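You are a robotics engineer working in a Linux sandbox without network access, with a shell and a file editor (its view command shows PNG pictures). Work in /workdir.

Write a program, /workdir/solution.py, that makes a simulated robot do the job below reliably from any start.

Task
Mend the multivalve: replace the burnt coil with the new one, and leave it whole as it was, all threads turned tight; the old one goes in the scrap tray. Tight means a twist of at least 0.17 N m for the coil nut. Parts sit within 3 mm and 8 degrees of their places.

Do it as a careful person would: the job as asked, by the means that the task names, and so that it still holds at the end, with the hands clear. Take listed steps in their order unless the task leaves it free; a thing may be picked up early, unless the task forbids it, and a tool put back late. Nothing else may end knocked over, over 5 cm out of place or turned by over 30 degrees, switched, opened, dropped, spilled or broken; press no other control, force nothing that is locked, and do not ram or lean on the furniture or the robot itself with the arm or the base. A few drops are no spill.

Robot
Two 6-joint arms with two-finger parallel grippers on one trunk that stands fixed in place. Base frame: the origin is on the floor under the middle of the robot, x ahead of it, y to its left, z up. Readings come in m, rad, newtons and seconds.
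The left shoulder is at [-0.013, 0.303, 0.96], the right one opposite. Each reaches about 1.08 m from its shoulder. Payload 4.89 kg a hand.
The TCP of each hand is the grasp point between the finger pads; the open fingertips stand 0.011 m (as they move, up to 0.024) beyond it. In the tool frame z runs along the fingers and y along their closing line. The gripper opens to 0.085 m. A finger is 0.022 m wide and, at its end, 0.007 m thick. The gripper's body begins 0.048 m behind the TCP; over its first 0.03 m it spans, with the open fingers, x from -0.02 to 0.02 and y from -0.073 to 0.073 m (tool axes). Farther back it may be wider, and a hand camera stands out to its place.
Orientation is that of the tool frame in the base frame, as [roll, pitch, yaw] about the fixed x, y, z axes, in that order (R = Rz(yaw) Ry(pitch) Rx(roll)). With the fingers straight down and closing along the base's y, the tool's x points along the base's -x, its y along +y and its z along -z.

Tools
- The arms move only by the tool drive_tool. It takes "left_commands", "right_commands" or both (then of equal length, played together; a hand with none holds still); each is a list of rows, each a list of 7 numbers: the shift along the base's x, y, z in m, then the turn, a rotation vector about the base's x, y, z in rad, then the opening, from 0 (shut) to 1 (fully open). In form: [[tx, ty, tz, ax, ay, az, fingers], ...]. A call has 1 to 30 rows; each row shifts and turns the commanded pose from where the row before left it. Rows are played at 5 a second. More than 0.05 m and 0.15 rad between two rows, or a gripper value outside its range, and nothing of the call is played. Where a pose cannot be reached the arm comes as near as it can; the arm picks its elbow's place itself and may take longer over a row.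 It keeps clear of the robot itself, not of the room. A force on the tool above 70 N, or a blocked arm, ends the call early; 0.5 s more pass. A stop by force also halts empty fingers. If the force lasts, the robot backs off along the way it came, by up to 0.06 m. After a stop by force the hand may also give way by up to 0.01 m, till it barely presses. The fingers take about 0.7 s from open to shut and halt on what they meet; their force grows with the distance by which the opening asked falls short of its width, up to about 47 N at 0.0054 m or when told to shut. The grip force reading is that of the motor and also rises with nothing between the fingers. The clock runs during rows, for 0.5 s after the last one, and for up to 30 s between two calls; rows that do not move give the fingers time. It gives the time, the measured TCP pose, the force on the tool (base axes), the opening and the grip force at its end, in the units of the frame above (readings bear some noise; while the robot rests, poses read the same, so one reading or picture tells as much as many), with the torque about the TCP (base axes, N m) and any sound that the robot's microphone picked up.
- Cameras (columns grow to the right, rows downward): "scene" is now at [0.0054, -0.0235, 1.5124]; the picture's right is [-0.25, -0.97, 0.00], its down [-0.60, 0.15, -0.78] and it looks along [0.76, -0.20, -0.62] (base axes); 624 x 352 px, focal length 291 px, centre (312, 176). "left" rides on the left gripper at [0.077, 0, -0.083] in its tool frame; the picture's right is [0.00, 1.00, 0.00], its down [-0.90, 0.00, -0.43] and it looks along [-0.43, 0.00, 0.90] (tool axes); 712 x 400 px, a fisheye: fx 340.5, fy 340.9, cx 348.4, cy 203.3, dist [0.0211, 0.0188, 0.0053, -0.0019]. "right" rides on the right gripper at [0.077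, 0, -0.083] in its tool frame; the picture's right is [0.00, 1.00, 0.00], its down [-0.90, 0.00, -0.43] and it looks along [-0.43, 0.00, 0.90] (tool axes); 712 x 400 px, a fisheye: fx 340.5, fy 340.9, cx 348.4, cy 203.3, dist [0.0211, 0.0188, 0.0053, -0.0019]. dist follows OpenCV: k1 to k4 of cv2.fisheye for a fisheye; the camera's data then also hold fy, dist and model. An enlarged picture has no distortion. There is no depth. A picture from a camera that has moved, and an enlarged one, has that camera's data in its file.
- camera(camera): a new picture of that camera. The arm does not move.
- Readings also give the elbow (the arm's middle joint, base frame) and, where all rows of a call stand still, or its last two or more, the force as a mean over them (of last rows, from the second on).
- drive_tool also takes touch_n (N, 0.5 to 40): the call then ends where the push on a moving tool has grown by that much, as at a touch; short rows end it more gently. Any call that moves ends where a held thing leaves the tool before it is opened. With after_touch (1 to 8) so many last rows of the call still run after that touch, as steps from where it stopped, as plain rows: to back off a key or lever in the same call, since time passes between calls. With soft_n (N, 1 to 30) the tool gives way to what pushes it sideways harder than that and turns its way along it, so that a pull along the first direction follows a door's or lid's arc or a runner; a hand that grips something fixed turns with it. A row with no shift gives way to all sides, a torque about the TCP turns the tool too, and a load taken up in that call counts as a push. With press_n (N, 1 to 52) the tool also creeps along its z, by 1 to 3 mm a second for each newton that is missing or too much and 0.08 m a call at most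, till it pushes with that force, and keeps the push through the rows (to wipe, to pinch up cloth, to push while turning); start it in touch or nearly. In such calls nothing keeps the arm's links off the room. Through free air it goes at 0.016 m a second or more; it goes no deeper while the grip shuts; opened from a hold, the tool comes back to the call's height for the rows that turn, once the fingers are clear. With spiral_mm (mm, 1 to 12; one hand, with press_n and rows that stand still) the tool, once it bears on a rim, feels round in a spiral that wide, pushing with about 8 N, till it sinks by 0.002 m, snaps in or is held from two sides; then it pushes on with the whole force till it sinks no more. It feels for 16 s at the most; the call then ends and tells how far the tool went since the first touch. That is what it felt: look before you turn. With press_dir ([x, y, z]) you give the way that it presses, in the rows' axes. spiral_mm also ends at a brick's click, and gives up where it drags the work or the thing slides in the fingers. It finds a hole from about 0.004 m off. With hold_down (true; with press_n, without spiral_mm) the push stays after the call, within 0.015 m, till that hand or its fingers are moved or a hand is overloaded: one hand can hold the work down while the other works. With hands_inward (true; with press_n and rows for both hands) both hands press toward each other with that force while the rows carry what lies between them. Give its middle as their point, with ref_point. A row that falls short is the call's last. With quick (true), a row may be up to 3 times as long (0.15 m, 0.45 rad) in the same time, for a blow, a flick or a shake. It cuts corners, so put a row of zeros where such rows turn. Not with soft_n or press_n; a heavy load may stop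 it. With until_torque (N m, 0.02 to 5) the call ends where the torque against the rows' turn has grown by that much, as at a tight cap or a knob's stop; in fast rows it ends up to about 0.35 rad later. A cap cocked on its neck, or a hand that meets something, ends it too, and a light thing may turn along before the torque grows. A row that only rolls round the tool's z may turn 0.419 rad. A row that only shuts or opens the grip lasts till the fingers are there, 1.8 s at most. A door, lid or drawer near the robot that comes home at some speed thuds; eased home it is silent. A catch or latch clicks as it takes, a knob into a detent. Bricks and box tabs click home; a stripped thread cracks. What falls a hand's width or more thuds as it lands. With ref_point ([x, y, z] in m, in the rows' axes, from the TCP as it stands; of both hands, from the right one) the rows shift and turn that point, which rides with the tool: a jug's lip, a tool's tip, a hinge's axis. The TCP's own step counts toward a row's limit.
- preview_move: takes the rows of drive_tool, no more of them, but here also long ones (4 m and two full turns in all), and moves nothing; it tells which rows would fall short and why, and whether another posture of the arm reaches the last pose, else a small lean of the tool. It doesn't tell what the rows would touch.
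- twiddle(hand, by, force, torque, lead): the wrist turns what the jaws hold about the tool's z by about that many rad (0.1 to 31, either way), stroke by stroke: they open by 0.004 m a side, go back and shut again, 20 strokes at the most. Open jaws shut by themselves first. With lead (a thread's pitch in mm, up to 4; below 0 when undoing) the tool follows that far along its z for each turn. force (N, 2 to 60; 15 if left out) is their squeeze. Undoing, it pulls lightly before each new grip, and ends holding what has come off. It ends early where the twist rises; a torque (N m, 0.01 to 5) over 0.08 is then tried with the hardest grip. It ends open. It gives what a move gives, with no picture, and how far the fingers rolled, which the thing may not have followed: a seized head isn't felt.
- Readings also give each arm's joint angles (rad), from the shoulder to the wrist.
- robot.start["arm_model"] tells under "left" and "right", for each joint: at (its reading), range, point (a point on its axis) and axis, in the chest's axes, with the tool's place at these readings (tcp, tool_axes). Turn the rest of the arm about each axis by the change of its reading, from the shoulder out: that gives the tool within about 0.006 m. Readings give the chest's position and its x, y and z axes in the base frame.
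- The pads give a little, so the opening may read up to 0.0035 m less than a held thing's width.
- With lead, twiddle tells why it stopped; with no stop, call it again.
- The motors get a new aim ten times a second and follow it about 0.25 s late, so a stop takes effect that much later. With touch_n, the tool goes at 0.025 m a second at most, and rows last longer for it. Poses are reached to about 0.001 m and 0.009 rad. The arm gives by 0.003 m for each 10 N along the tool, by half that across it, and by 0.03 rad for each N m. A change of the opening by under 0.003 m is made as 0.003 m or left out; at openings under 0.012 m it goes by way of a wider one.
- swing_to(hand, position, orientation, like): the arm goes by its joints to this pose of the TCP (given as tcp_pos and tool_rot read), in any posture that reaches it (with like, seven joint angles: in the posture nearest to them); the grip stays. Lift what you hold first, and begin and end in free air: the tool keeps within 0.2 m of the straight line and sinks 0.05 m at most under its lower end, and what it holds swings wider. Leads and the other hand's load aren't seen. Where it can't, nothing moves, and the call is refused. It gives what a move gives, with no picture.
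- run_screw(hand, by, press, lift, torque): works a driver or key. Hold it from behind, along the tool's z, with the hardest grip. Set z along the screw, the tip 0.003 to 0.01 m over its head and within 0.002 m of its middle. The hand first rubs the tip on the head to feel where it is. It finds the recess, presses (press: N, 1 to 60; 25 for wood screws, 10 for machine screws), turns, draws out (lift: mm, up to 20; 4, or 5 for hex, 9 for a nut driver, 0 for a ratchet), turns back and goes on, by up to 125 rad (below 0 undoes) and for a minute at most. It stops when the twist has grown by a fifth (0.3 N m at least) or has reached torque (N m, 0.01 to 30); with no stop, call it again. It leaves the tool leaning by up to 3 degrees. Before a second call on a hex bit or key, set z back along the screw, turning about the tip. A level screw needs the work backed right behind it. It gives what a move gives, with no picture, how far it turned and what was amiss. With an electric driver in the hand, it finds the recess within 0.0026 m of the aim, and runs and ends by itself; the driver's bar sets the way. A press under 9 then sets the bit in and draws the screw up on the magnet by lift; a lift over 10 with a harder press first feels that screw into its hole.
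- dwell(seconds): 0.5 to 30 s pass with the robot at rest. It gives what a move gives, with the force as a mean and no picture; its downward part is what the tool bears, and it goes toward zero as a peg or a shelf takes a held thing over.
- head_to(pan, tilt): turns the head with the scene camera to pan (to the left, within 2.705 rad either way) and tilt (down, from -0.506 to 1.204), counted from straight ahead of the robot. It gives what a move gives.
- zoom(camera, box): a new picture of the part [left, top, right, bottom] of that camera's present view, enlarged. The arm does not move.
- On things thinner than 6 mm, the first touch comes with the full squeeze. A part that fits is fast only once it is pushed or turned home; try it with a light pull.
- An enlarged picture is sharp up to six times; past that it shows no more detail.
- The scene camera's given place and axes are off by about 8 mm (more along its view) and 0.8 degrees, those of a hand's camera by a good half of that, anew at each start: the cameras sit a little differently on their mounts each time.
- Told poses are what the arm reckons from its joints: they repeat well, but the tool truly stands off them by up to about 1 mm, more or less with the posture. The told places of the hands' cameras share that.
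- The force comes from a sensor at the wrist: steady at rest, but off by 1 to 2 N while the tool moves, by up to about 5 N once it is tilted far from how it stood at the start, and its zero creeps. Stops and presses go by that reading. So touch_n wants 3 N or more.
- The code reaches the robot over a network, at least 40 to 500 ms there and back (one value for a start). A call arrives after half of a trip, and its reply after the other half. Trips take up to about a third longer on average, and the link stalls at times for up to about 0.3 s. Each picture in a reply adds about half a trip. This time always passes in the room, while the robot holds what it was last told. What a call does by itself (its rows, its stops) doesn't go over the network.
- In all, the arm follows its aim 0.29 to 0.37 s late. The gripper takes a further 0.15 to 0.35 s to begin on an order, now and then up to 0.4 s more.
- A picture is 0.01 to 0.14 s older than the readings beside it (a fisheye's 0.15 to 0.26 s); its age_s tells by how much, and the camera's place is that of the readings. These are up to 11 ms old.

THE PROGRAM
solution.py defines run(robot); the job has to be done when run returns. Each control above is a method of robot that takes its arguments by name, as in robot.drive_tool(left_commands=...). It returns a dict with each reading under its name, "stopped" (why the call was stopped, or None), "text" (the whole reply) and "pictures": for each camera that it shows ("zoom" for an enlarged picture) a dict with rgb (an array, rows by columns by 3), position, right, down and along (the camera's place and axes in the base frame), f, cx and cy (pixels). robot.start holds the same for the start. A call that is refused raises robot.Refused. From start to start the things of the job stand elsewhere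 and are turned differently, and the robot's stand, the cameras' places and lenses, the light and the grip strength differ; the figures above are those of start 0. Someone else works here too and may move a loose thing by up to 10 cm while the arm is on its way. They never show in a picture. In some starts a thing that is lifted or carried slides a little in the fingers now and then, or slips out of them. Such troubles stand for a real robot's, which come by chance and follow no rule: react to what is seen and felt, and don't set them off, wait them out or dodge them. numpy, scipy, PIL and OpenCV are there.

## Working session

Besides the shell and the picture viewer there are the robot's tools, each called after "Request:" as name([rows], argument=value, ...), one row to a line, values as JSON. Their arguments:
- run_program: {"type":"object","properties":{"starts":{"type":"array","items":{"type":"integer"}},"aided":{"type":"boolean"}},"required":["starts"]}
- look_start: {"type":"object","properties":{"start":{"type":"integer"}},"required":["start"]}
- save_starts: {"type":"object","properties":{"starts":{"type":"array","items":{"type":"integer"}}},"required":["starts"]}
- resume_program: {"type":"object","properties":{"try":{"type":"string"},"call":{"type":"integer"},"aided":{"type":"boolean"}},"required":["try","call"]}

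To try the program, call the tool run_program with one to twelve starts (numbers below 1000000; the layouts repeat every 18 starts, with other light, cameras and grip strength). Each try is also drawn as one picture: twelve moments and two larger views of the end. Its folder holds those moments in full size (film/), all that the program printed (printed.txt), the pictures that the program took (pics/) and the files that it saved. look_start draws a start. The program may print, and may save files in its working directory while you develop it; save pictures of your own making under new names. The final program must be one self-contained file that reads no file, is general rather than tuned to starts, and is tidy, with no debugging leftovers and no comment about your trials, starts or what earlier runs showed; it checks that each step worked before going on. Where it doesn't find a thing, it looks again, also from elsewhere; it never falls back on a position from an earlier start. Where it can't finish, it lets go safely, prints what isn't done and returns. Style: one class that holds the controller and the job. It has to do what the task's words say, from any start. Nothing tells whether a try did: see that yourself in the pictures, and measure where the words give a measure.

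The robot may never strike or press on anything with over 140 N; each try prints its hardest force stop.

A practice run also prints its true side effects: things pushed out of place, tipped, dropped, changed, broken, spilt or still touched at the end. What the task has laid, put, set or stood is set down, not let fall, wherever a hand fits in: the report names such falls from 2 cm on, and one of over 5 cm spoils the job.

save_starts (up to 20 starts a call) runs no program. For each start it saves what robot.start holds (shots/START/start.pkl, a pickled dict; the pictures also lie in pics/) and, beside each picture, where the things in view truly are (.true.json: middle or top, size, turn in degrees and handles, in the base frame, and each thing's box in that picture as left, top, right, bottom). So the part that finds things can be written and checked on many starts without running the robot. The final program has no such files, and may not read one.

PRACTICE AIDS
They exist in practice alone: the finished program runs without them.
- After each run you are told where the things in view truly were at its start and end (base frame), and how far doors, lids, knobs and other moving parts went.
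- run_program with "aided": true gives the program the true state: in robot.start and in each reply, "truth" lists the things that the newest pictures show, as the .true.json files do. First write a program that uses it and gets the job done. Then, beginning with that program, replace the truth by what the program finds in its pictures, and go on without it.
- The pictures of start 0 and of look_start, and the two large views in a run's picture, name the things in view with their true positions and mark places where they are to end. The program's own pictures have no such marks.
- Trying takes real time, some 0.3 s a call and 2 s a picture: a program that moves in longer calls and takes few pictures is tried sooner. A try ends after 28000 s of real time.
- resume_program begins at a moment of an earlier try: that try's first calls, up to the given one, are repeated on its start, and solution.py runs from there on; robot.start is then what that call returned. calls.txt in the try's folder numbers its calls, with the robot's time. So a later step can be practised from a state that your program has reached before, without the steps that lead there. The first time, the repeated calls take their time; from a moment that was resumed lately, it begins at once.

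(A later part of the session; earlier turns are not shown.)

```bash
cd /workdir && cat src/a_vision.py
```

```text
"""Mends the multivalve: swaps its burnt coil for the new one, with one arm and its hand camera.

Lengths are in m, angles in rad. The tool's orientation is given as (yaw, lean): it points
straight down at lean 0, and its fingertips swing toward the heading `yaw` as lean grows.
"""
from collections import namedtuple

import cv2
import numpy as np
from scipy.optimize import least_squares
from scipy.spatial.transform import Rotation

UP = np.array([0., 0., 1.])
FLAT = np.array([1., 1., 0.])

# A part is a body of revolution. radius, height: the cylinder that is gripped. foot: its widest
# radius. hang: from that cylinder's middle to the underside. seat: the underside's height over
# the desk when fitted. top, underside: the round edges seen from that end, as (radius, depth).
# colour: hue, its tolerance, least and most saturation, least and most value.
Part = namedtuple('Part', 'name radius height foot hang seat top underside colour')
KNOB = ((.0135, 0), (.015, .0015), (.015, .0163))
BORE = ((.00835, 0), (.007, .00135))
LID = Part('lid', .015, .0163, .058, .0722, .062, KNOB, KNOB, (0, 180, 0, .45, 0, .75))
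NUT = Part('nut', .0125, .012, .0125, .006, .107,
           ((.00435, 0), (.0115, 0), (.0125, .001), (.0125, .012)),
           ((.00435, .001), (.00535, 0), (.0125, 0), (.0125, .011)), (45, 27, .15, 1, .15, 1))
COLLAR = Part('collar', .0145, .009, .0145, .0045, .098,
              BORE + ((.0135, 0), (.0145, .001), (.0145, .009)),
              BORE + ((.0145, 0), (.0145, 0), (.0145, .008)), (0, 180, 0, .3, .3, 1))
COIL = Part('new coil', .016, .03, .016, .015, .068,
            BORE + ((.015, 0), (.016, .001), (.01615, .005), (.016, .0297)),
            BORE + ((.016, 0), (.016, 0), (.01615, .0037), (.016, .029)), (225, 35, .27, 1, .1, 1))
BURNT = COIL._replace(name='burnt coil', colour=(0, 180, 0, .62, 0, .55))
Pose = namedtuple('Pose', 'score middle axis')

PITCH = .00125            # of the coil nut's thread
TIGHT = .3                # N m aimed at; the job asks for 0.17
LID_TOP = .126            # over the desk, with the lid on
POST_TOP = .115
TRAY_HALF = (.054, .044)  # of the tray's rim
TRAY_RIM, TRAY_FLOOR = .025, .004
CELL = .005               # of the desk map
TALL = .27                # what is not known to be lower counts as this tall
TIPS = .0238              # fingertips beyond the TCP when holding a part
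LEANS = (-1.05, .66)      # how far the hand can lean over the desk; its camera limits one way
HOLDS = np.mgrid[-.008:.0085:.001, -.003:.0042:.0005].reshape(2, -1)  # across and up the pads

# What stands on the valve's base: x (away from the post), y, top and radius.
VALVE = ((0, 0, .012, .085), (0, 0, .068, .06), (.0196, .0125, .075, .014), (.0155, -.0215, .077, .008))
# Spheres (x, y, z in the tool frame, radius) round the fingers, gripper, camera and wrist.
HAND = np.array([(0, .027, .01, .01), (0, -.027, .01, .01), (0, .036, -.022, .014),
                 (0, -.036, -.022, .014), (0, .045, -.062, .022), (0, -.045, -.062, .022),
                 (0, 0, -.085, .036), (0, 0, -.13, .04), (0, 0, -.18, .044), (0, 0, -.242, .052),
                 (.077, 0, -.087, .02), (.055, 0, -.115, .02)])
# Corners of a finger's pad and of its links, counted from the tip of its gripping face.
FINGER = np.array([[(.012, -.001, .002), (.012, .009, .002), (.012, -.001, -.045), (.012, .019, -.04)],
                   [(.014, .001, -.042), (.014, .021, -.042), (.02, .001, -.075), (.021, .042, -.072)]])


def unit(v):
    return v / (np.linalg.norm(v, axis=-1, keepdims=True) + 1e-12)


def wrap(angle, period=2 * np.pi):
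    return (angle + period / 2) % period - period / 2


def level(angle):
    """The level unit vector with this heading."""
    return np.stack([np.cos(angle), np.sin(angle), 0 * angle], -1)


def apart(a, b):
    """Distance as seen from above."""
    return np.linalg.norm((a - b)[..., :2], axis=-1)


def tool_axes(yaw, lean):
    """The tool's x, y and z as columns."""
    yaw, lean = np.broadcast_arrays(yaw, lean)
    ahead, c, s = level(yaw), np.cos(lean)[..., None], np.sin(lean)[..., None]
    return np.stack([-c * ahead - s * UP, level(yaw + np.pi / 2), s * ahead - c * UP], -1)


def any_way():
    """Axes spread over all the ways in which a part may stand, lean or lie."""
    return [np.cos(tilt) * UP + np.sin(tilt) * level(step * index) for tilt, step, count in
            ((0, 0., 1), (.55, 1.05, 6), (1.05, .63, 10), (1.57, .39, 8)) for index in range(count)]


def breadth(part, cosine):
    """The part's size along a line that makes this cosine with its axis."""
    cosine = np.abs(cosine)
    sine = np.sqrt(np.maximum(1 - cosine**2, 0))
    return (cosine > .15) * cosine * part.height + (sine > .15) * sine * 2 * part.radius


def stance(axis):
    """For a held part's axis in the tool frame: the lean that sets it down as nearly upright as
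    the hand can, and the quarter turns by which it is then off upright."""
    quarters = np.array([0, 1, -1, 2])
    leans = wrap(np.arctan2(-axis[..., :1], -axis[..., 2:]) - quarters * np.pi / 2)
    best = np.argmax((leans > LEANS[0]) & (leans < LEANS[1]), -1)
    lean = np.take_along_axis(leans, best[..., None], -1)[..., 0]
    endwise = np.abs(axis[..., 1]) > .7
    return lean * (np.abs(lean) > .02) * ~endwise, np.where(endwise, 1, np.abs(quarters[best]))


def plane(centre, reach, step):
    """A level square grid of points round centre."""
    ticks = np.arange(-round(reach / step), round(reach / step) + 1) * step
    return centre + np.stack(np.meshgrid(ticks, ticks, [0.], indexing='ij'), -1)[:, :, 0]


def project(cam, points):
    d = points - cam['position']
    x, y, z = d @ cam['right'], d @ cam['down'], d @ cam['along']
    if cam.get('model') == 'fisheye':
        r = np.hypot(x, y) + 1e-12
        t = np.arctan2(r, z)
        scale = t * np.polyval(np.r_[cam['dist'][::-1], 1], t * t) / r
    else:
        scale = 1 / np.maximum(z, 1e-6)
    return np.stack([cam['cx'] + cam['f'] * scale * x,
                     cam['cy'] + cam.get('fy', cam['f']) * scale * y], -1)


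def sample(image, pixels):
    """The image's values at a two-dimensional array of pixels; 0 outside it."""
    return cv2.remap(image, pixels.astype(np.float32), None, cv2.INTER_LINEAR)


def hsv(rgb):
    return cv2.cvtColor(cv2.GaussianBlur(rgb, (0, 0), 1).astype(np.float32) / 255, cv2.COLOR_RGB2HSV)


def coloured(rgb, hue, tolerance, palest, deepest, darkest=0, brightest=1):
    h, s, v = cv2.split(hsv(rgb))
    return np.float32((np.abs(wrap(h - hue, 360)) <= tolerance)
                      & (s >= palest) & (s <= deepest) & (v >= darkest) & (v <= brightest))


def edge_field(rgb):
    """Edges of about equal weight, as cosine and sine of twice their normal's angle."""
    image = cv2.GaussianBlur(np.sqrt(rgb.astype(np.float32)) * 2, (0, 0), 1)
    gx, gy = cv2.Sobel(image, -1, 1, 0), cv2.Sobel(image, -1, 0, 1)
    c, s = (gx * gx - gy * gy).mean(2), (2 * gx * gy).mean(2)
    return np.dstack([c, s]) / (cv2.dilate(np.hypot(c, s), np.ones((5, 5))) + 2.25)[..., None]


def past_fingers(cam, tcp, axes, width):
    """1 where the picture shows the room, 0 on the hand's own fingers and on its border."""
    clear = np.zeros(cam['rgb'].shape[:2], np.float32)
    clear[6:-6, 6:-6] = 1
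    for piece in FINGER + (0, width / 2, .025 - 1.9 * width**2):
        for corners in (piece, piece * (1, -1, 1)):
            pixels = project(cam, tcp + np.vstack([corners, corners * (-1, 1, 1)]) @ axes.T)
            cv2.fillConvexPoly(clear, cv2.convexHull(pixels.astype(np.int32)), 0)
    return clear


def peaks(score, size, least):
    """Indices of the local maxima, best first."""
    found = np.argwhere((score == cv2.dilate(score, np.ones((size, size)))) & (score > least))
    return sorted(map(tuple, found), key=lambda i: -score[i])


def outline_score(cam, field, part, middles, axes, count=32):
    """How well the part's outline lies on the picture's edges, for each of many poses."""
    view = cam['position'] - middles
    along = np.sum(view * axes, -1, keepdims=True)
    side = view - along * axes
    aside = np.linalg.norm(side, axis=1, keepdims=True) + 1e-9
    slant, limb = np.arctan2(aside, np.abs(along)), np.arccos(np.minimum(part.radius / aside, 1))
    axes = np.where(along < 0, -axes, axes)
    frame = np.stack([unit(side), np.cross(axes, unit(side)), axes], 1)
    half = count // 2
    edges = np.where(along[..., None] < 0, part.underside, part.top).transpose(1, 2, 0)[..., None]
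    lines = [(r, d, np.arange(count) * 2 * np.pi / count, .15 + .85 * np.cos(slant)) if d.max() < .003
             else (r, d, limb * np.linspace(-.9, .9, half), .7 * limb) for r, d in edges]
    lines.append((part.radius, np.linspace(.15, .9, half) * part.height, limb * np.resize([-1, 1], half),
                  np.sin(slant) * part.height / part.radius))
    radius, depth, angle, weight = np.concatenate([np.broadcast_arrays(*line) for line in lines], 2)
    c, s = np.cos(angle), np.sin(angle)
    points = np.stack([radius * c, radius * s, part.height / 2 - depth], -1) @ frame + middles[:, None]
    tangents = np.stack([-s, c, 0 * c], -1)
    tangents[:, -half:] = UP
    pixels = project(cam, points)
    tx, ty = np.moveaxis(unit(project(cam, points + 1e-4 * tangents @ frame) - pixels), -1, 0)
    seen = sample(field, pixels)
    score = np.average(seen[..., 0] * (ty * ty - tx * tx) - seen[..., 1] * 2 * tx * ty, 1, weight)
    return score * np.where(along[:, 0] < 0, .9, 1)  # the plainer underside is easier to match


def rough_poses(cam, part, grid, depths, axes, by_colour=False):
    """Likely poses of the part, best first, on the lines of sight through the grid's points."""
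    step = grid[1, 0, 0] - grid[0, 0, 0]
    pixel = np.linalg.norm(grid.mean((0, 1)) - cam['position']) / cam['f']
    field = edge_field(cam['rgb']) * np.atleast_3d(cam.get('clear', 1))
    field = cv2.GaussianBlur(field.astype(np.float32), (0, 0), step / pixel / 2)
    tried = np.ones(grid.shape[:2], bool)
    if by_colour:
        maps = np.dstack([coloured(cam['rgb'], *part.colour), np.linalg.norm(field, axis=2)])
        share = sample(cv2.GaussianBlur(maps, (0, 0), part.radius / pixel / 2), project(cam, grid))
        tried = (share[..., 0] > .2) & (share[..., 1] > .07)
    found = []
    for depth in depths if tried.any() else ():
        middles = grid + depth * unit(grid - cam['position'])
        batches = np.array_split(middles[tried], tried.sum() // 2000 + 1)
        for axis in axes:
            score = np.zeros(tried.shape, np.float32)
            score[tried] = np.hstack([outline_score(cam, field, part, b, axis, 20) for b in batches])
            found += [Pose(score[i], middles[i], axis) for i in peaks(score, 5, 0)[:6]]
    return sorted(found, key=lambda pose: -pose.score)


def colour_match(cam, part, pose):
    """1 where the part's own colour shows, less where glare or the mirrored desk may be hiding it,
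    and 0 where any other part has the blue of the new coil."""
    ring = unit(np.cross(pose.axis, np.random.default_rng(0).normal(size=(1, 60, 3))))
    pixels = project(cam, pose.middle + .75 * part.radius * ring)
    own, blue = (sample(coloured(cam['rgb'], *p.colour), pixels).mean() > .35 for p in (part, COIL))
    return 0 if blue and part != COIL else 1 if own else .7


def fit_part(cam, part, guess, span, depth, axes, tilt):
    """The part's best pose within span of guess sideways and depth along the line of sight."""
    distance = np.linalg.norm(guess - cam['position'])
    pixel = distance / cam['f']
    step = max(.0008 if len(axes) == 1 else .0014, 2.5 * pixel, span / 35)
    layer = distance * step / part.radius
    depths = np.arange(-round(depth / layer), round(depth / layer) + 1) * layer
    sharp = edge_field(cam['rgb'])
    fields = [cv2.GaussianBlur(sharp, (0, 0), blur) for blur in np.geomspace(.4 * step / pixel, .7, 4)]
    random = np.random.default_rng(0)
    found = []
    for _, middle, axis in rough_poses(cam, part, plane(guess, span, step), depths, axes)[:4]:
        ray = unit(middle - cam['position'])
        for sign in (1, -1) if part.top != part.underside else (1,):
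            mean, spread = np.r_[middle, sign * axis], np.zeros((6, 6))
            spread[:3, :3] = step**2 / 2 * np.eye(3) + min(depth, layer)**2 * np.outer(ray, ray)
            spread[3:, 3:] = tilt**2 * (np.eye(3) - np.outer(axis, axis))
            for field in [field for field in fields for _ in range(4)]:
                poses = random.multivariate_normal(mean, spread, 200, check_valid='ignore')
                scores = outline_score(cam, field, part, poses[:, :3], unit(poses[:, 3:]))
                best = poses[np.argsort(-scores)[:25]] - mean
                mean, spread = mean + best.mean(0), .25 * spread + .75 * best.T @ best / len(best)
            if abs((mean[2] - guess[2]) / ray[2]) < depth + .012:
                score = outline_score(cam, fields[-1], part, mean[None, :3], unit(mean[3:]), 64)[0]
                found.append(Pose(score - .04 * (sign < 0), mean[:3], unit(mean[3:])))
    for pose in sorted(found, key=lambda pose: -pose.score):
        match = colour_match(cam, part, pose)
        if match:
            return pose._replace(score=pose.score * match)
    return Pose(0, guess, UP)


def valve_places(cam, centre, reach):
    """Places, best first, that look like a green base plate with the housing standing on it."""
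    h, s, _ = cv2.split(hsv(cam['rgb']))
    green = (np.abs(h - 145) < 45) * np.clip(s * 8 - 1.2, 0, 1)
    grid = plane(centre, reach, .01)
    tried = cv2.blur(sample(green, project(cam, grid)), (15, 15)) > .08
    if not tried.any():
        return []
    local = plane(0 * UP, .11, .01).reshape(-1, 3)
    seen = sample(green, project(cam, grid[tried][:, None] + local))
    shadow = (grid[tried] - cam['position']) * FLAT * .11 / (cam['position'][2] - centre[2] - .11)
    along = np.clip(shadow @ local.T / (np.sum(shadow**2, 1)[:, None] + 1e-9), 0, 1)
    gap = np.linalg.norm(local - along[..., None] * shadow[:, None], axis=-1)

    def share(region):
        return (seen * region).sum(1) / (region.sum(1) + 5)

    margins = [np.maximum(np.abs(local @ axis) - .08, np.abs(local @ np.cross(UP, axis)) - .07)
               for axis in level(np.arange(12) * np.pi / 12)]
    plates = [share((m < 0) & (gap > .06)) - 2 * share((m > .008) & (gap > .06)) for m in margins]
    score = np.zeros(tried.shape, np.float32)
    score[tried] = np.max(plates, 0) - share(gap < .045)
    return [grid[i] for i in peaks(score, 15, .15)]


def fit_tray(cams, centre, reach):
    """The red rectangular rim, with its floor below, that fits all the pictures best round centre."""
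    grid = plane(centre, reach, .002)
    field, red, weight = 0, 0, 0
    for cam in cams:
        for depth in (0, TRAY_RIM - TRAY_FLOOR / 2):
            pixels = project(cam, grid - depth * UP)
            flat, clear = sample(cam['rgb'], pixels), sample(cam['clear'], pixels)
            field += cv2.GaussianBlur(edge_field(flat) * clear[..., None], (0, 0), .8)
            red += coloured(flat, 0, 18, .3, 1) * clear
            weight += clear
    field, red = field / np.maximum(weight, len(cams) + 1)[..., None], red / (weight + .01)
    local = plane(0 * UP, .076, .002)

    def mean(image, region):
        return cv2.filter2D(image, -1, region / region.sum())

    found = []
    long, short = TRAY_HALF
    for yaw in np.arange(30) * np.pi / 30:
        a, b = local @ level(yaw), local @ level(yaw + np.pi / 2)
        edges = field @ np.float32([np.cos(2 * yaw), -np.sin(2 * yaw)])
        sides = [mean(edges, (abs(b - at) < .0015) & (abs(a) < long - .006)) for at in (-short, short)]
        sides += [mean(-edges, (abs(a - at) < .0015) & (abs(b) < short - .006)) for at in (-long, long)]
        inside = mean(red, (abs(a) < long - .004) & (abs(b) < short - .004))
        score = (np.mean(sides, 0) + np.min(sides, 0)) / 2 * np.minimum(inside / .8, 1)**2
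        found.append(Pose(score.max(), grid.reshape(-1, 3)[score.argmax()], level(yaw)))
    return max(found, key=lambda pose: pose.score)


def height_bounds(cam, grid):
    """For each point of the desk, the height above which the picture shows bare wood behind."""
    wood = sample(hsv(cam['rgb']), project(cam, plane(grid.mean((0, 1)), .25, .005))).reshape(-1, 3)
    wood = wood[(wood[:, 1] > .2) & (wood[:, 2] > .15)]
    heights = np.full(grid.shape[:2], TALL, np.float32)
    if len(wood) < 1000:
        return heights
    alike = np.abs(wrap(wood[:, :1] - np.arange(360), 360)) < 5
    hue = alike.sum(0).argmax()
    _, saturation, value = np.median(wood[alike[:, hue]], 0)
    mask = coloured(cam['rgb'], hue, 8, .55 * saturation, 1, .5 * value)
    mask = cv2.morphologyEx(mask, cv2.MORPH_OPEN, np.ones((5, 5)))
    for height in np.linspace(.26, 0, 14):
        if grid[0, 0, 2] + height < cam['position'][2] - .03:
            heights[sample(mask, project(cam, grid + height * UP)) > .5] = height
    return heights


def inside(mask):
    """For each cell of a desk map, its distance from the nearest cell outside the mask."""
    return np.minimum(cv2.distanceTransform(np.uint8(mask), cv2.DIST_L2, 5) * CELL, 1)


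def before_desk(grid, bare):
    """The cells between the robot and the front edge of the desk, of which some were seen bare."""
    def hull(cells):
        corners = cv2.convexHull(np.int32(cells[:, ::-1]))
        return cv2.fillConvexPoly(np.zeros(bare.shape, np.uint8), corners, 1) > 0

    _, labels, stats, _ = cv2.connectedComponentsWithStats(np.uint8(inside(bare) > .012))
    desk = np.argwhere(labels == 1 + stats[1:, cv2.CC_STAT_AREA].argmax())
    beside_robot = (np.array([[0, -2], [0, 2]]) - grid[0, 0, :2]) / CELL
    return hull(np.vstack([desk, beside_robot])) & ~hull(desk)
```

```bash
cd /workdir && sed -n 1,400p src/b_job.py
```

```text
class Retry(Exception):
    """A step went wrong in a way that a fresh look and another attempt may put right."""


class Mender:
    """The controller and the job."""

    HOVER = .04  # the hand looks at a part from this far above its grasp
    SWING = 2.5  # the wrist winds this far either way when it turns the nut

    def __init__(self, robot):
        self.robot = robot
        self.readings = robot.start
        self.hand = 'left'
        self.opening = 1.
        self.mount = np.zeros(6)             # shift and turn of the hand camera off its told place
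        self.valve = np.array([.6, 0, .76])  # the valve's axis at desk height; a guess till found
        self.post = None                     # the same for the post that carries the coil
        self.grid = self.heights = None      # map of the desk: how tall things may be at each point
        self.off_desk = None                 # the points of that map before the desk's edge
        self.tray = None
        self.places = {}                     # where each part was last seen
        self.spins = {}                      # how far the hand has turned each part
        self.failed = []                     # yaw and lean of grasps that have just gone wrong
        self.held = self.load = None         # the part in the hand and its pose in the tool frame
        self.width = None                    # the opening at which it was gripped

    # ---- The job ----

    def run(self):
        steps = [('find the valve, the tray and the new coil', self.survey),
                 ('take the lid off', lambda: self.park(LID)),
                 ('find the post', self.find_post),
                 ('take the nut off', lambda: self.park(NUT)),
                 ('take the collar off', lambda: self.park(COLLAR)),
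                 ('put the burnt coil in the scrap tray', self.scrap),
                 ('fit the new coil', lambda: self.fit(COIL)),
                 ('fit the collar', lambda: self.fit(COLLAR)),
                 ('start the nut on its thread', lambda: self.fit(NUT)),
                 ('tighten the nut', self.tighten),
                 ('press the lid on', lambda: self.fit(LID)),
                 ('see that the burnt coil is still in the tray', self.scrap)]
        try:
            while steps:
                self.attempt(*steps[0])
                steps.pop(0)
            print('The multivalve is mended.')
        except (RuntimeError, self.robot.Refused) as error:
            print(f'Stopped: {error}. Not done:', '; '.join(name for name, _ in steps))
        for step in (('put down what is held', self.put_down), ('take the hand away', self.withdraw)):
            try:
                self.attempt(*step)
            except (RuntimeError, self.robot.Refused) as error:
                print(f'Not done: {step[0]} ({error})')

    @staticmethod
    def attempt(name, step):
        for _ in range(8):
            try:
                return step()
            except Retry as trouble:
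                print(f'Trying again to {name}: {trouble}')
        raise RuntimeError(f'could not {name}')

    def survey(self):
        """Finds the valve, calibrates the hand camera on its knob and maps the desk round it."""
        self.mount = np.zeros(6)
        knob = self.find_valve().middle
        heading = self.heading(knob)
        pictures, sightings = [], []
        for ahead, left, up, turn in ((-.16, .08, .17, -.15), (-.13, -.1, .17, .35),
                                      (0, 0, .05, -1.7), (0, 0, .05, 1.7), (0, 0, .05, 0)):
            position = knob + ahead * level(heading) + left * level(heading + np.pi / 2) + up * UP
            self.move(self.within_reach(position, heading + turn), heading + turn)
            seen = self.sight(LID, Pose(0, knob, UP), depth=.02, tilt=0, least=.3)
            if seen:
                sightings.append((seen.middle, self.eye()['position'], self.axes))
            elif up < .1:
                self.withdraw()
                raise Retry('the knob went out of sight')
            pictures.append(self.picture())
        knob = self.calibrate(sightings)
        self.open_to(.0425)
        self.go(knob + .035 * UP, heading)
        touched = self.move(knob - .005 * UP, pace=.0015, touch_n=4)
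        lid_top = self.tcp[2] - .022
        self.move(self.tcp + self.HOVER * UP)
        if not touched or abs(lid_top + LID.height / 2 - knob[2]) > .015:
            raise Retry('the fingers did not meet the lid')
        knob = self.calibrate(sightings, lid_top + LID.height / 2)
        self.valve = self.post = knob * FLAT + (lid_top - LID_TOP) * UP
        self.places = {LID: Pose(1, knob, UP)}
        self.map_desk([self.corrected(cam) for cam in pictures])

    def find_valve(self):
        """Tries the scene camera's candidates with the nearer hand; returns the knob's pose."""
        for pan in (None, 0, .7, -.7):
            cam = self.robot.start['pictures']['scene']
            if pan is not None:
                self.stow('left')
                self.stow('right')
                self.robot.head_to(pan=pan, tilt=.7)
                cam = self.robot.camera(camera='scene')['pictures']['scene']
            for place in valve_places(cam, self.valve, .9)[:4]:
                hand, idle = sorted(('left', 'right'), key=lambda side: apart(place, self.shoulder(side)))
                if not .35 < apart(place, self.shoulder(hand)) < 1:
                    continue
                self.stow(idle)
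                self.hand = hand
                heading = self.heading(place)
                self.open_to(.085)
                self.go(self.within_reach(place - .12 * level(heading) + .32 * UP, heading), heading)
                for closer in valve_places(self.picture(), place, .2)[:1]:
                    guess = Pose(0, closer + (LID.seat + LID.hang) * UP, UP)
                    knob = self.sight(LID, guess, span=.04, depth=.04, tilt=0)
                    if knob:
                        return knob
        raise RuntimeError('the valve is nowhere to be seen')

    def calibrate(self, sightings, height=None):
        """Finds the camera's mount that makes all sightings of the knob agree; returns its place."""
        def misses(x):
            turn = Rotation.from_rotvec(x[3:6]).as_matrix()
            return np.array([eye + axes @ (x[:3] + turn @ axes.T @ (seen - eye)) - x[6:]
                             for seen, eye, axes in sightings])

        def residuals(x):
            along = np.sum(misses(x) * unit(rays), 1, keepdims=True)
            return np.r_[(misses(x) - along * unit(rays)).ravel() / .0002,
                         along[:, 0] / (.0002 + .03 * np.sum(rays**2, 1)), x[:3] / .005, x[3:6] / .01,
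                         0 if height is None else (x[8] - height) / .0001]

        rays = np.array([seen - eye for seen, eye, _ in sightings])
        x = least_squares(residuals, np.r_[np.zeros(6), sightings[-1][0]], x_scale=.001).x
        if np.max(np.linalg.norm(misses(x), axis=1) / np.linalg.norm(rays, axis=1)) > .02:
            raise Retry('the views of the knob disagree')
        self.mount = x[:6]
        return x[6:]

    def map_desk(self, pictures):
        """Maps what stands round the valve and finds the scrap tray and the new coil there."""
        self.grid = plane(self.valve, .6, CELL)
        self.heights = np.min([height_bounds(cam, self.grid) for cam in pictures], 0)
        if inside(self.heights == 0).max() < .03:
            raise Retry('no bare desk is in sight')
        self.off_desk = before_desk(self.grid, self.heights == 0)
        self.heights[self.off_desk] = 0
        self.heights[(apart(self.grid, self.valve) < .11) & (self.heights > 0)] = .012
        self.tray = fit_tray(pictures, self.valve + TRAY_RIM * UP, .36)
        if self.tray.score < .22:
            self.find_tray(.36)
        area = plane(self.valve + COIL.hang * UP, .45, .002)
        coils = [pose for cam in pictures for pose in rough_poses(cam, COIL, area, [0], [UP], True)]
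        self.places[COIL] = max(coils + [Pose(.3, self.valve, UP)], key=lambda pose: pose.score)
        if self.places[COIL].score < .38:
            self.search(COIL)
        self.heights[(apart(self.grid, self.places[COIL].middle) < .035) & (self.heights < .12)] = 0

    def find_post(self):
        """Finds the nut in the open housing, then measures its place from right above."""
        for _ in range(2):
            self.travel(self.home(NUT).middle + (self.HOVER + .02) * UP, self.heading(self.post))
            nut = self.sight(NUT, self.home(NUT)) or self.search(NUT, self.home(NUT).middle)
            self.post = nut.middle * FLAT + self.valve * UP
        self.places.update({part: self.home(part) for part in (NUT, COLLAR, BURNT)})

    def park(self, part):
        """Stands the part upright on free desk, by several grasps if it has to be turned over."""
        for _ in range(5):
            self.pick(part)
            if self.set_down(*self.free_spots()).axis[2] > .95:
                return
        raise Retry('it does not stand upright')

    def scrap(self):
        """Puts the burnt coil in the tray, unless it is seen to be there."""
        if self.held or self.on_valve(BURNT) or not self.in_tray(BURNT):
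            self.pick(BURNT)
            self.find_tray(.16)
            self.set_down((self.tray.middle - (TRAY_RIM - TRAY_FLOOR) * UP)[None], np.zeros(1))
            if not self.in_tray(BURNT):
                raise Retry('it is not inside the tray')

    def in_tray(self, part):
        self.find_tray(.16)
        middle = (self.sight(part, self.places[part], depth=.01) or self.search(part)).middle
        return self.past_rim(middle) < -.008 and middle[2] < self.tray.middle[2]

    def fit(self, part):
        """Puts the part back on the valve and checks that it sits there."""
        self.pick(part)
        if not self.holds_upright():
            self.park(part)
            self.pick(part)
        home = self.home(part).middle
        heading = self.heading(self.post)
        unturned = np.clip(wrap(-self.spins[part] - heading), -self.SWING, self.SWING)
        self.carry(home + (.128 - part.seat) * UP, heading + {NUT: self.SWING, COIL: 0}.get(part, unturned))
        if not self.holds_upright():
            raise Retry('it has tilted in the fingers')
        drop = self.carried().middle[2] - home[2] - (.007 if part == NUT else 0)
        short = self.lower(drop, 5, slow=drop)
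        if short > .004:
            before = self.tcp[2]
            self.drive(np.zeros((3, 6)), press_n=8, spiral_mm=3)
            short = self.lower(short - before + self.tcp[2], 8, slow=drop)
        if abs(short) > .004:
            self.move(self.tcp + (drop - short) * UP, pace=.005)
            raise Retry('it did not go home')
        if part == NUT:
            self.move(self.tcp - .0015 * UP)
            self.turn(-2 * self.SWING, .13, PITCH, ref_point=list((self.post - self.tcp) * FLAT))
        if part == LID:
            self.press_home()
        seen = self.release()
        if apart(seen.middle, home) > .002 or seen.axis[2] < np.cos(.1):
            raise Retry('it sits askew')
        if seen.middle[2] - home[2] > {NUT: .008, LID: .001}.get(part, .002):
            raise Retry('it sits too high')

    def press_home(self):
        for force in (15, 27, 39, 50):
            self.drive(np.zeros((8, 6)), press_n=force)
            if any(sound in self.readings['text'] for sound in ('snap', 'click')):
                break
        self.drive(np.zeros((5, 6)), press_n=2)

    def unscrew(self):
        """Undoes the nut stroke by stroke until a light pull lifts it; ends holding it."""
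        for _ in range(14):
            self.regrip_nut(-self.SWING)
            self.turn(2 * self.SWING, .3, PITCH)
            nut = self.carried()
            if not self.move(self.tcp + .005 * UP, pace=.001, touch_n=4):
                return
            self.let_go(nut)
        raise RuntimeError('the nut does not come off')

    def tighten(self):
        """Runs the nut down with a light grip, then turns it to the torque with a firm one."""
        self.approach(NUT)
        for _ in range(14):
            self.regrip_nut(self.SWING, firm=False)
            tight = self.turn(.5 - 2 * self.SWING, .2, PITCH, until_torque=.13) and self.torque_up()
            self.let_go(self.carried())
            if tight:
                break
        else:
            raise RuntimeError('the nut does not get tight')
        self.approach(NUT)
        if self.places[NUT].middle[2] - self.home(NUT).middle[2] > .002:
            self.fit(NUT)
            raise Retry('the nut had jammed above its seat')

    def torque_up(self):
        """Turns the held nut on in small steps; tells whether its twist has become enough."""
        self.open_to(0)
        peak = 0
        for _ in range(20):
            self.drive([[0, 0, 0, 0, 0, -.04]] + 4 * [np.zeros(6)])
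            twist = self.reading('moment')[2]
            if twist > TIGHT or twist < peak - .1 and peak > .22:
                return True
            peak = max(peak, twist)
        return False

    def regrip_nut(self, wound, firm=True):
        """Winds the open hand round the nut on its post and grips it."""
        yaw = self.heading(self.post) + wound
        self.turn(yaw - self.attitude[0], .4)
        nut = self.sight(NUT, self.places[NUT], span=.004, tilt=0) or self.places[NUT]
        self.places[NUT] = nut._replace(middle=self.post * FLAT + nut.middle * UP)
        self.grasp(NUT, yaw, 0., 0 if firm else 2 * NUT.radius - .004)

    def put_down(self):
        if self.held:
            self.set_down(*self.free_spots())

    def withdraw(self):
        """Takes the hand up and away, first lowering whatever it still holds onto what is below."""
        if self.held:
            self.lower(self.tcp[2] - self.valve[2], 4)
            self.let_go(self.carried())
        self.move(self.tcp + .03 * UP, pace=.008)
        clear = self.tcp * FLAT + max(self.tcp[2], self.valve[2] + .32) * UP
        self.move(self.within_reach(clear, *self.attitude))

    # ---- Taking and putting ----

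    def home(self, part):
        axis = self.valve if part == LID else self.post
        return Pose(1, axis + (part.seat + part.hang) * UP, UP)

    def on_valve(self, part):
        pose, home = self.places[part], self.home(part)
        return apart(pose.middle, home.middle) < .005 and pose.middle[2] > home.middle[2] - .005

    def pick(self, part):
        """Takes the part from wherever it is, unless it is in the hand already."""
        if self.held:
            return self.check_load()
        yaw, lean = self.approach(part)
        fitted = self.on_valve(part)
        if fitted and part == NUT:
            self.unscrew()
        else:
            self.grasp(part, yaw, lean)
        self.move(self.tcp + .025 * UP, pace=.0025 if fitted else .005)
        middle = self.carried().middle
        underside = middle[2] - part.hang - self.valve[2]
        if apart(middle, self.post) < part.foot and underside < .13:
            self.move(self.tcp + (.13 - underside) * UP, pace=.008)

    def approach(self, part):
        """Brings the open hand over the part and sees that it is there; returns yaw and lean."""
        for _ in range(5):
            expected = self.places[part]
            yaw, lean = self.plan_grasp(part)
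            hover = self.grasp_point(part, yaw, lean) + self.HOVER * UP
            self.travel(hover, yaw, lean)
            self.open_to(2 * part.radius + .016)
            seen = self.places[part] = self.sight(part, expected, tilt=.04) or self.search(part)
            if np.linalg.norm(seen.middle - expected.middle) < .01 and seen.axis @ expected.axis > .995:
                if np.linalg.norm(self.tcp - hover) > .01:
                    self.travel(hover, yaw, lean)
                return yaw, lean
        raise Retry(f'no steady view of the {part.name}')

    def plan_grasp(self, part):
        """The yaw and lean that are in reach, keep clear of things and let the part be stood up."""
        _, middle, axis = self.places[part]
        heading = self.heading(middle)
        if self.on_valve(part) and (abs(axis[2]) > .9 or part == NUT):
            return heading, 0.
        if apart(axis, 0) < .15:
            turns, axis = wrap(np.arange(32) * np.pi / 16), np.sign(axis[2]) * UP
        else:
            step = np.pi / 2 if abs(axis[2]) < .3 and part != LID else np.pi
            turns = wrap(np.arctan2(axis[1], axis[0]) - heading + np.arange(0, 6, step))
        yaw, lean = (a.ravel() for a in np.meshgrid(heading + turns, np.arange(-10, 7) * np.pi / 32))
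        final, quarters = stance(axis @ tool_axes(yaw, lean))
        regrasps = quarters + (quarters + np.abs(final) > .15)
        cost = 2 * np.abs(lean) + .3 * np.abs(yaw - heading) + (30 if part == LID else .5) * np.abs(final)
        cost += 5 * regrasps * (part != BURNT)
        for bad_yaw, bad_lean in self.failed:
            cost += 20 * np.exp(-(wrap(yaw - bad_yaw, np.pi) / .5)**2 - ((lean - bad_lean) / .4)**2)
        tcp = self.grasp_point(part, yaw, lean)
        best = self.best_pose(tcp, yaw, lean, cost + self.fouling(part, tcp, tool_axes(yaw, lean)), part)
        return yaw[best], lean[best]

    def grasp_point(self, part, yaw, lean):
        """The TCP that gets the part's middle well between the pads, but keeps their corners off
        what it rests on, both now and when it is set down."""
        def overhang(lean, room):
            lean = np.asarray(lean)[..., None]
            corner = up * np.cos(lean) - across * np.sin(lean) + .011 * np.abs(np.sin(lean))
            return np.maximum(corner - np.asarray(room)[..., None], 0)

        _, middle, axis = self.places[part]
        axes, (across, up) = tool_axes(yaw, lean), HOLDS
        final, quarters = stance(axis @ axes)
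        cost = .2 * np.abs(across) - up + 10 * overhang(lean, breadth(part, axis[2]) / 2 - .0015)
        best = np.argmin(cost + 2 * overhang(final, breadth(part, 1 - quarters % 2) / 2 + .002), -1)
        return middle - across[best, None] * axes[..., 0] - (TIPS - up[best, None]) * axes[..., 2]

    def grasp(self, part, yaw, lean, opening=0.):
        _, middle, axis = self.places[part]
        point = self.grasp_point(part, yaw, lean)
        width = breadth(part, round(axis @ level(yaw + np.pi / 2)))
        self.failed.append((yaw, lean))
        self.open_to(width + .012)
        self.go(point * FLAT + self.tcp * UP, yaw, lean)
        if not self.move(point, pace=.004, touch_n=5):
            self.go(point, yaw, lean)
        elif self.tcp[2] > point[2] + part.height / 4:
            self.move(point + self.HOVER * UP, pace=.01)
            raise Retry(f'the hand met something above the {part.name}')
        self.open_to(opening)
        self.width = self.reading('grip_width')
        if abs(self.width - width) > .0035:
            self.open_to(max(width, self.width) + .012)
            self.move(point + self.HOVER * UP, pace=.01)
            raise Retry(f'the fingers missed the {part.name}')
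        self.failed.clear()
        self.spins[part] = self.spins.get(part, 0) - yaw
        self.held = part
        self.load = Pose(1, (middle - self.tcp) @ self.axes * (1, 0, 1), axis @ self.axes)

    def carried(self):
        """The held part's pose in the base frame."""
        return Pose(1, self.tcp + self.axes @ self.load.middle, self.axes @ self.load.axis)

    def holds_upright(self):
        return self.load.axis[2] < -np.cos(.13)

    def check_load(self):
        """Sees how the held part lies in the fingers now."""
        seen = self.sight(self.held, self.carried(), span=.012, depth=.012, tilt=.05)
```

```bash
cd /workdir && sed -n 400,760p src/b_job.py
```

```text
        seen = self.sight(self.held, self.carried(), span=.012, depth=.012, tilt=.05)
        if seen:
            self.load = Pose(seen.score, (seen.middle - self.tcp) @ self.axes, seen.axis @ self.axes)

    def carry(self, middle, yaw):
        """Brings the held part to this place, set square, allowing for any slide on the way."""
        lean = stance(self.load.axis)[0]
        self.travel(middle + .008 * UP - tool_axes(yaw, lean) @ self.load.middle, yaw, lean)
        self.check_load()
        if abs(stance(self.load.axis)[0] - lean) > .3:
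            raise Retry('it has turned in the fingers')
        lean = stance(self.load.axis)[0]
        self.go(middle - tool_axes(yaw, lean) @ self.load.middle, yaw, lean)

    def free_spots(self):
        """Places on bare desk for the held part, each with a cost: the best are roomy, near the
        valve, well back from the desk's edge and easy to take it from again."""
        part = self.held
        bare = (self.obstacles() == 0) & ~self.off_desk & (self.past_rim(self.grid) > 0)
        spots, room, edge = (a[::3, ::3] for a in (self.grid, inside(bare) - part.foot, inside(~self.off_desk)))
        cost = 6 * apart(spots, self.valve) + 2 * apart(spots, self.tcp)
        cost -= 40 * np.minimum(room, .045) + 8 * np.minimum(edge, .15)
        if part != COIL:
            cost += 6 * np.maximum(0, 1 - apart(spots, self.places[COIL].middle) / (.12 + 2 * part.foot))
        usable = (room > .008) & (apart(spots, self.valve) < .42)
        usable &= self.arm(spots + .13 * UP, tool_axes(self.heading(spots), 0))[1] > 0
        if not usable.any():
            raise RuntimeError(f'no room on the desk for the {part.name}')
        return spots[usable], cost[usable]

    def set_down(self, spots, cost):
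        """Sets the held part on the best of these spots; returns how it is then seen to lie."""
        part, (lean, quarters) = self.held, stance(self.load.axis)
        turns = np.tile(np.arange(-6, 7) * .4, len(spots))
        middles = np.repeat(spots, 13, 0) + (part.radius if quarters == 1 else part.hang) * UP
        cost, yaw = np.repeat(cost, 13) + .3 * np.abs(turns), self.heading(middles) + turns
        if quarters == 1 and part != BURNT:
            axis = tool_axes(yaw, lean) @ self.load.axis
            next_yaw = np.arctan2(axis[:, 1], axis[:, 0])
            next_point = middles - TIPS * tool_axes(next_yaw, LEANS[0])[..., 2]
            cost += np.minimum(self.pose_cost(next_point, next_yaw, LEANS[0]), 50)
        best = self.best_pose(middles - tool_axes(yaw, lean) @ self.load.middle, yaw, lean, cost)
        self.carry(middles[best] + .035 * UP, yaw[best])
        if abs(self.lower(.035, 4)) > .006:
            self.heights[apart(self.grid, middles[best]) < part.foot] += .02
            self.move(self.tcp + .035 * UP)
            raise Retry('the spot was not free')
        return self.release()

    def lower(self, drop, force, slow=.006):
        """Goes down to a touch expected after drop; returns how far short of that it came."""
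        goal = self.tcp - drop * UP
        if drop <= slow or not self.move(goal + slow * UP, pace=.005, touch_n=force + 1):
            self.move(goal - .007 * UP, pace=.0015, touch_n=force)
        return self.tcp[2] - goal[2]

    def let_go(self, pose):
        part, self.held = self.held, None
        self.places[part] = pose
        self.spins[part] += self.attitude[0]
        self.open_to(self.width + .012)

    def release(self):
        """Lets the part go, rises and returns where it is then seen to be."""
        part = self.held
        self.let_go(self.carried())
        self.move(self.tcp + self.HOVER * UP, pace=.008)
        self.places[part] = self.sight(part, self.places[part], span=.012, tilt=.04) or self.search(part)
        return self.places[part]

    # ---- Seeing ----

    def eye(self):
        """The hand camera's data at the present pose, without a picture."""
        start, cam = self.robot.start, dict(self.robot.start['pictures'][self.hand])
        turn = self.axes @ Rotation.from_euler('xyz', start[self.hand + '_tool_rot']).as_matrix().T
        cam['position'] = self.tcp + turn @ (cam['position'] - np.array(start[self.hand + '_tcp_pos']))
        return dict(cam, tool=self.axes, **{key: turn @ cam[key] for key in ('right', 'down', 'along')})

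    def corrected(self, cam):
        turn = cam['tool'] @ Rotation.from_rotvec(self.mount[3:]).as_matrix() @ cam['tool'].T
        return dict(cam, position=cam['position'] + cam['tool'] @ self.mount[:3],
                    **{key: turn @ cam[key] for key in ('right', 'down', 'along')})

    def picture(self):
        cam = dict(self.robot.camera(camera=self.hand)['pictures'][self.hand], tool=self.axes)
        cam['clear'] = past_fingers(self.corrected(cam), self.tcp, self.axes, self.reading('grip_width'))
        return cam

    def zoom(self, point, reach):
        """An enlarged picture of what lies within reach of the point."""
        eye = self.corrected(self.eye())
        size = np.array(eye['rgb'].shape[1::-1])
        half = int(np.clip(eye['f'] * reach / np.linalg.norm(point - eye['position']), 60, size[1] / 2))
        u, v = (int(x) for x in np.clip(project(eye, point), half, size - half))
        reply = self.robot.zoom(camera=self.hand, box=[u - half, v - half, u + half, v + half])
        return self.corrected(dict(reply['pictures']['zoom'], tool=self.axes))

    def sight(self, part, guess, span=.025, depth=.005, tilt=.02, axes=None, least=.27):
        """The part's pose from a close look round the guess, or None if it is not there."""
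        cam = self.zoom(guess.middle, span + 1.5 * part.radius)
        pose = fit_part(cam, part, guess.middle, span, depth, axes or [guess.axis], tilt)
        return pose if pose.score > least else None

    def lookouts(self, last):
        """Wide pictures from over the place where a thing last was, then from round the valve."""
        heading = self.heading(self.valve)
        stands = [(last, .2, 0), (last, .2, 1.6), (last, .3, -1.6), (self.valve, .3, 0)]
        stands += [(self.valve + .2 * level(heading + side), .3, turn)
                   for side, turn in ((1.6, -.8), (3.1, 2.5), (-1.6, .8))]
        for centre, height, turn in stands:
            yaw = self.heading(centre) + turn
            over = centre * FLAT + self.valve * UP + .01 * level(yaw)
            choices = self.within_reach(over + np.outer([height, height + .03, .33], UP), yaw)
            self.travel(choices[self.best_pose(choices, np.full(3, yaw), 0, np.arange(3) * .3)], yaw)
            yield self.corrected(self.picture())

    def find_tray(self, reach):
        for cam in self.lookouts(self.tray.middle):
            tray = fit_tray([cam], self.tray.middle, reach)
            if tray.score > .29:
                self.tray = tray
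                return
        raise RuntimeError('the scrap tray is nowhere to be seen')

    def search(self, part, last=None):
        """Looks for a part that is not where it was, until two views agree on how and where it lies."""
        last = self.places[part].middle if last is None else last
        sightings = []
        for cam in self.lookouts(last):
            for former in sorted(sightings, key=lambda pose: -pose.score)[:3]:
                seen = self.sight(part, former, .008, .008, .08, least=.3)
                if seen and np.linalg.norm(seen.middle - former.middle) < .008 \
                        and abs(seen.axis @ former.axis) > .97:
                    self.places[part] = max(seen, former, key=lambda pose: pose.score)
                    return self.places[part]
            for guess in self.guesses(cam, part, last):
                seen = self.sight(part, guess, .012, .03, .12, any_way(), .3)
                if seen and self.could_rest(part, seen, .008):
                    sightings.append(seen)
                    if seen.score > .42:
                        break
        raise RuntimeError(f'the {part.name} is nowhere to be seen')

    def guesses(self, cam, part, last):
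        """The few places in a wide picture that are worth a close look for the part."""
        area = plane(last * FLAT + (self.valve[2] + part.hang) * UP, .4, .002)
        guesses, rays = [self.home(part)] * bool(apart(last, self.valve) < .06), []
        for guess in rough_poses(cam, part, area, (0, -.03, -.06, -.09), any_way()[::2], True):
            ray = unit(guess.middle - cam['position'])
            if len(rays) < 6 and all(np.linalg.norm(ray - other) > .03 for other in rays) \
                    and colour_match(cam, part, guess) and self.could_rest(part, guess, .02):
                guesses.append(guess)
                rays.append(ray)
        return guesses

    def could_rest(self, part, pose, tolerance):
        """Whether the part would lie on something in this pose, and not in another part's place."""
        bottom = pose.middle[2] - self.valve[2] - breadth(part, pose.axis[2]) / 2
        below = self.obstacles(part)[apart(self.grid, pose.middle) < part.foot].max(initial=0)
        taken = any(np.linalg.norm(pose.middle - there.middle) < .006
                    for other, there in self.places.items() if other != part)
        return bool(-tolerance < bottom < below + part.hang - part.height / 2 + tolerance and not taken)

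    # ---- Keeping clear ----

    def past_rim(self, points):
        """How far the points lie outside the tray, as seen from above."""
        sides = np.stack([self.tray.axis, np.cross(UP, self.tray.axis)], 1)
        return np.max(np.abs((points - self.tray.middle) @ sides) - TRAY_HALF, -1)

    def pillars(self, ignored):
        """The valve and the parts that are not in the hand, as upright cylinders: top and radius."""
        away = unit(self.valve - self.post)
        pillars = [(self.valve + x * away + y * np.cross(UP, away) + z * UP, r) for x, y, z, r in VALVE]
        pillars += [(pose.middle + breadth(part, pose.axis[2]) / 2 * UP, part.foot)
                    for part, pose in self.places.items() if part not in (ignored, self.held)]
        return pillars + [(self.post + POST_TOP * UP, .007)]

    def obstacles(self, ignored=None):
        """The desk map with the valve, the tray and the parts put in where they are now."""
        heights = np.where(self.past_rim(self.grid) < 0, 0, self.heights)
        heights[np.abs(self.past_rim(self.grid)) < .003] = TRAY_RIM
        for top, radius in self.pillars(ignored):
            under = apart(self.grid, top) < radius
            heights[under] = np.maximum(heights[under], top[2] - self.valve[2])
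        return heights

    def fouling(self, part, tcp, axes):
        """For each grasp of the part, how badly the open fingers would meet its neighbours."""
        pads = np.array([(x, side * (part.radius + y), z) for x in (-.011, 0, .011) for side in (-1, 1)
                         for y in (.005, .013) for z in (TIPS, .01, -.01)])
        points = tcp[:, None] + pads @ axes.transpose(0, 2, 1)
        gaps = [np.maximum(apart(points, top) - r, points[..., 2] - top[2]) for top, r in self.pillars(part)]
        gaps.append(np.maximum(np.abs(self.past_rim(points)) - .006, points[..., 2] - self.tray.middle[2]))
        return 15 * np.clip(1 - np.min(gaps, (0, 2)) / .002, 0, 5)

    def clearances(self, ignored=None):
        """Level distances to the nearest thing, for each cm of height."""
        heights = self.obstacles(ignored)
        solids = [heights > max(z - .008, 0) for z in np.arange(30) * .01]
        return np.array([inside(~solid) - inside(solid) for solid in solids])

    def shoulder(self, hand):
        start = self.robot.start
        return np.add(start['chest position'], start['arm_model'][hand]['point'][0])

    def heading(self, point):
        """The heading of the arm's plane when its wrist is over the point."""
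        offset = point - self.shoulder(self.hand)
        aside = np.arcsin(.134 / np.maximum(apart(offset, 0), .134))
        return np.arctan2(offset[..., 1], offset[..., 0]) + (aside if self.hand == 'left' else -aside)

    def arm(self, tcp, axes):
        """Points along the wrist and the forearm's end, and the reach to spare, for tool poses."""
        wrist = tcp - .242 * axes[..., 2]
        left = level(self.heading(wrist) + np.pi / 2)
        back = unit(np.cross(left, axes[..., 2]))
        forearm = wrist + .1 * back + (.134 if self.hand == 'left' else -.134) * left
        inward = self.shoulder(self.hand) - forearm
        wound_up = np.sum(back * axes[..., 0], -1) < np.cos(2.8)
        points = [wrist + .1 * back, (wrist + .1 * back + forearm) / 2, forearm, forearm + .1 * unit(inward)]
        return np.stack(points, -2), .808 - np.linalg.norm(inward, axis=-1) - wound_up

    def within_reach(self, positions, yaw, lean=0.):
        """The positions, drawn toward the shoulder as far as the arm needs."""
        inward = .002 * unit((self.shoulder(self.hand) - positions) * FLAT)
        spare = self.arm(positions + np.multiply.outer(np.arange(200), inward), tool_axes(yaw, lean))[1]
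        return positions + np.argmax(spare > 0, 0)[..., None] * inward

    def crowding(self, layers, tcp, yaw, lean):
        """For each tool pose, how badly the arm and its load come within 2 cm of things."""
        axes = tool_axes(yaw, lean)
        centres = [tcp[:, None] + HAND[:, :3] @ axes.transpose(0, 2, 1), self.arm(tcp, axes)[0]]
        radii = [HAND[:, 3], np.full(4, .052)]
        if self.held:
            rim = (self.held.foot - .012) * level(np.arange(12) * np.pi / 6) * np.resize([1, 1, .3], 12)[:, None]
            centres.append((tcp + axes @ self.load.middle)[:, None] + rim + (.009 - self.held.hang) * UP)
            radii.append(np.full(12, .012))
        offsets, radii = np.hstack(centres) - self.grid[0, 0], np.hstack(radii)
        cells = np.clip(np.rint(offsets[..., :2] / CELL).astype(int), 0, len(self.grid) - 1)
        layer = np.clip(np.rint((offsets[..., 2] - .8 * radii) / .01).astype(int), 0, len(layers) - 1)
        gaps = layers[layer, cells[..., 0], cells[..., 1]]
        gaps = np.where(radii > .015, np.minimum(gaps, offsets[..., 2]), gaps) - radii
        return np.sum(np.clip(1 - gaps / .02, 0, 3)**2 * np.where(radii > .015, 4, 1), 1)

    def pose_cost(self, tcp, yaw, lean, ignored=None):
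        """What speaks against each tool pose, and against leaving it upward."""
        layers = self.clearances(ignored)
        return sum(self.crowding(layers, point, yaw, lean) + 500 * (self.arm(point, tool_axes(yaw, lean))[1] < 0)
                   for point in (tcp, tcp + self.HOVER * UP))

    def best_pose(self, tcp, yaw, lean, cost, ignored=None):
        cost = cost + self.pose_cost(tcp, yaw, lean, ignored)
        if cost.min() > 900:
            raise RuntimeError('the place is out of reach')
        return cost.argmin()

    # ---- Moving ----

    def reading(self, name):
        return np.array(self.readings[f'{self.hand}_{name}'])

    @property
    def tcp(self):
        return self.reading('tcp_pos')

    @property
    def axes(self):
        return Rotation.from_euler('xyz', self.reading('tool_rot')).as_matrix()

    @property
    def attitude(self):
        """The tool's yaw, counted the way the wrist is wound, and its lean."""
        _, y, z = self.axes.T
        heading = self.heading(self.tcp - .242 * z)
        yaw = heading + wrap(np.arctan2(-y[0], y[1]) - heading)
        return yaw, np.arctan2(z @ level(yaw), -z[2])

    def drive(self, rows, **options):
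        """Plays the rows; tells whether a touch or torque that was asked for ended them."""
        stopped = None
        for first in range(0, len(rows), 30):
            commands = [[*map(float, row), self.opening] for row in rows[first:first + 30]]
            self.readings = self.robot.drive_tool(**{self.hand + '_commands': commands}, **options)
            stopped = self.readings['stopped']
            if stopped:
                break
        if stopped and self.held:
            self.readings = self.robot.dwell(seconds=.5)
        if self.held and self.reading('grip_width') < self.width - .005:
            part = self.held
            self.let_go(self.carried())
            self.search(part)
            raise Retry(f'the {part.name} slipped out of the fingers')
        if stopped and not options.keys() & {'touch_n', 'until_torque', 'press_n'}:
            raise Retry(stopped)
        return bool(stopped)

    def open_to(self, width):
        if abs(width / .085 - self.opening) > .03:
            self.opening = min(float(width / .085), 1.)
            self.drive(np.zeros((2, 6)))

    def move(self, position, yaw=None, lean=0., pace=.025, **options):
        """A straight move at about pace per row; without yaw the orientation stays."""
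        shift, start = position - self.tcp, np.array(self.attitude)
        change = np.zeros(2) if yaw is None else (yaw, lean) - start
        done = np.linspace(0, 1, int(np.linalg.norm(shift) / pace + np.linalg.norm(change) / .09) + 2)
        if not options:
            done = np.r_[done**2 * (3 - 2 * done), 1]
        points, attitudes = self.tcp + done[:, None] * shift, (start + done[:, None] * change).T
        if np.linalg.norm(change) > .1:
            points[1:] = self.within_reach(points, *attitudes)[1:]
        frames = tool_axes(*attitudes)
        if yaw is not None:
            frames[0] = self.axes
        turns = Rotation.from_matrix(frames[1:] @ frames[:-1].transpose(0, 2, 1)).as_rotvec()
        return self.drive(np.hstack([np.diff(points, axis=0), turns]), **options)

    def go(self, position, yaw, lean=0.):
        """A straight move through free air that makes sure of its end."""
        for _ in range(2):
            turn = np.linalg.norm(self.axes - tool_axes(yaw, lean))
            if np.linalg.norm(position - self.tcp) > .0006 or turn > .015:
                self.move(position, yaw, lean)
        if np.linalg.norm(position - self.tcp) > .004:
            raise Retry('the arm fell short of a pose')

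    def turn(self, angle, pace, pitch=0., **options):
        """Turns the tool about the vertical, following a right-hand thread of this pitch."""
        pace = pace if apart(self.axes[:, 2], 0) < .015 else min(pace, .13)
        count = int(abs(angle) / pace) + 1
        row = np.array([0, 0, pitch / (2 * np.pi), 0, 0, 1]) * angle / count
        return self.drive([row] * count + [np.zeros(6)], **options)

    def travel(self, position, yaw, lean=0.):
        """Goes up, across and down to the pose, as low as the things on the way allow."""
        layers, lowest = self.clearances(), max(self.tcp[2], position[2])
        line = np.linspace(self.tcp * FLAT, position * FLAT, 24)
        attitudes = np.linspace(self.attitude, (yaw, lean), 24).T
        length = apart(position, self.tcp) + np.ptp(attitudes, axis=1) @ (.1, .2)
        routes = [self.within_reach(line + height * UP, *attitudes)
                  for height in np.arange(lowest, max(lowest, self.valve[2] + .34) + .01, .015)]
        route = min(routes, key=lambda r: length * self.crowding(layers, r, *attitudes).mean() + .02 * r[0, 2])
        if np.linalg.norm(route[0] - self.tcp) > .005:
            self.move(route[0])
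        self.move(route[-1], yaw, lean)
        if self.tcp[2] > position[2] + .005 and self.move(position, pace=.005, touch_n=8):
            self.move(route[-1])
            raise Retry('the hand met something on its way down')
        self.go(position, yaw, lean)

    def stow(self, hand):
        """Takes an arm up and back, out of the other's way."""
        self.hand = hand
        self.move(self.shoulder(hand) + (.32, 0, .24), 0)


def run(robot):
    Mender(robot).run()
```

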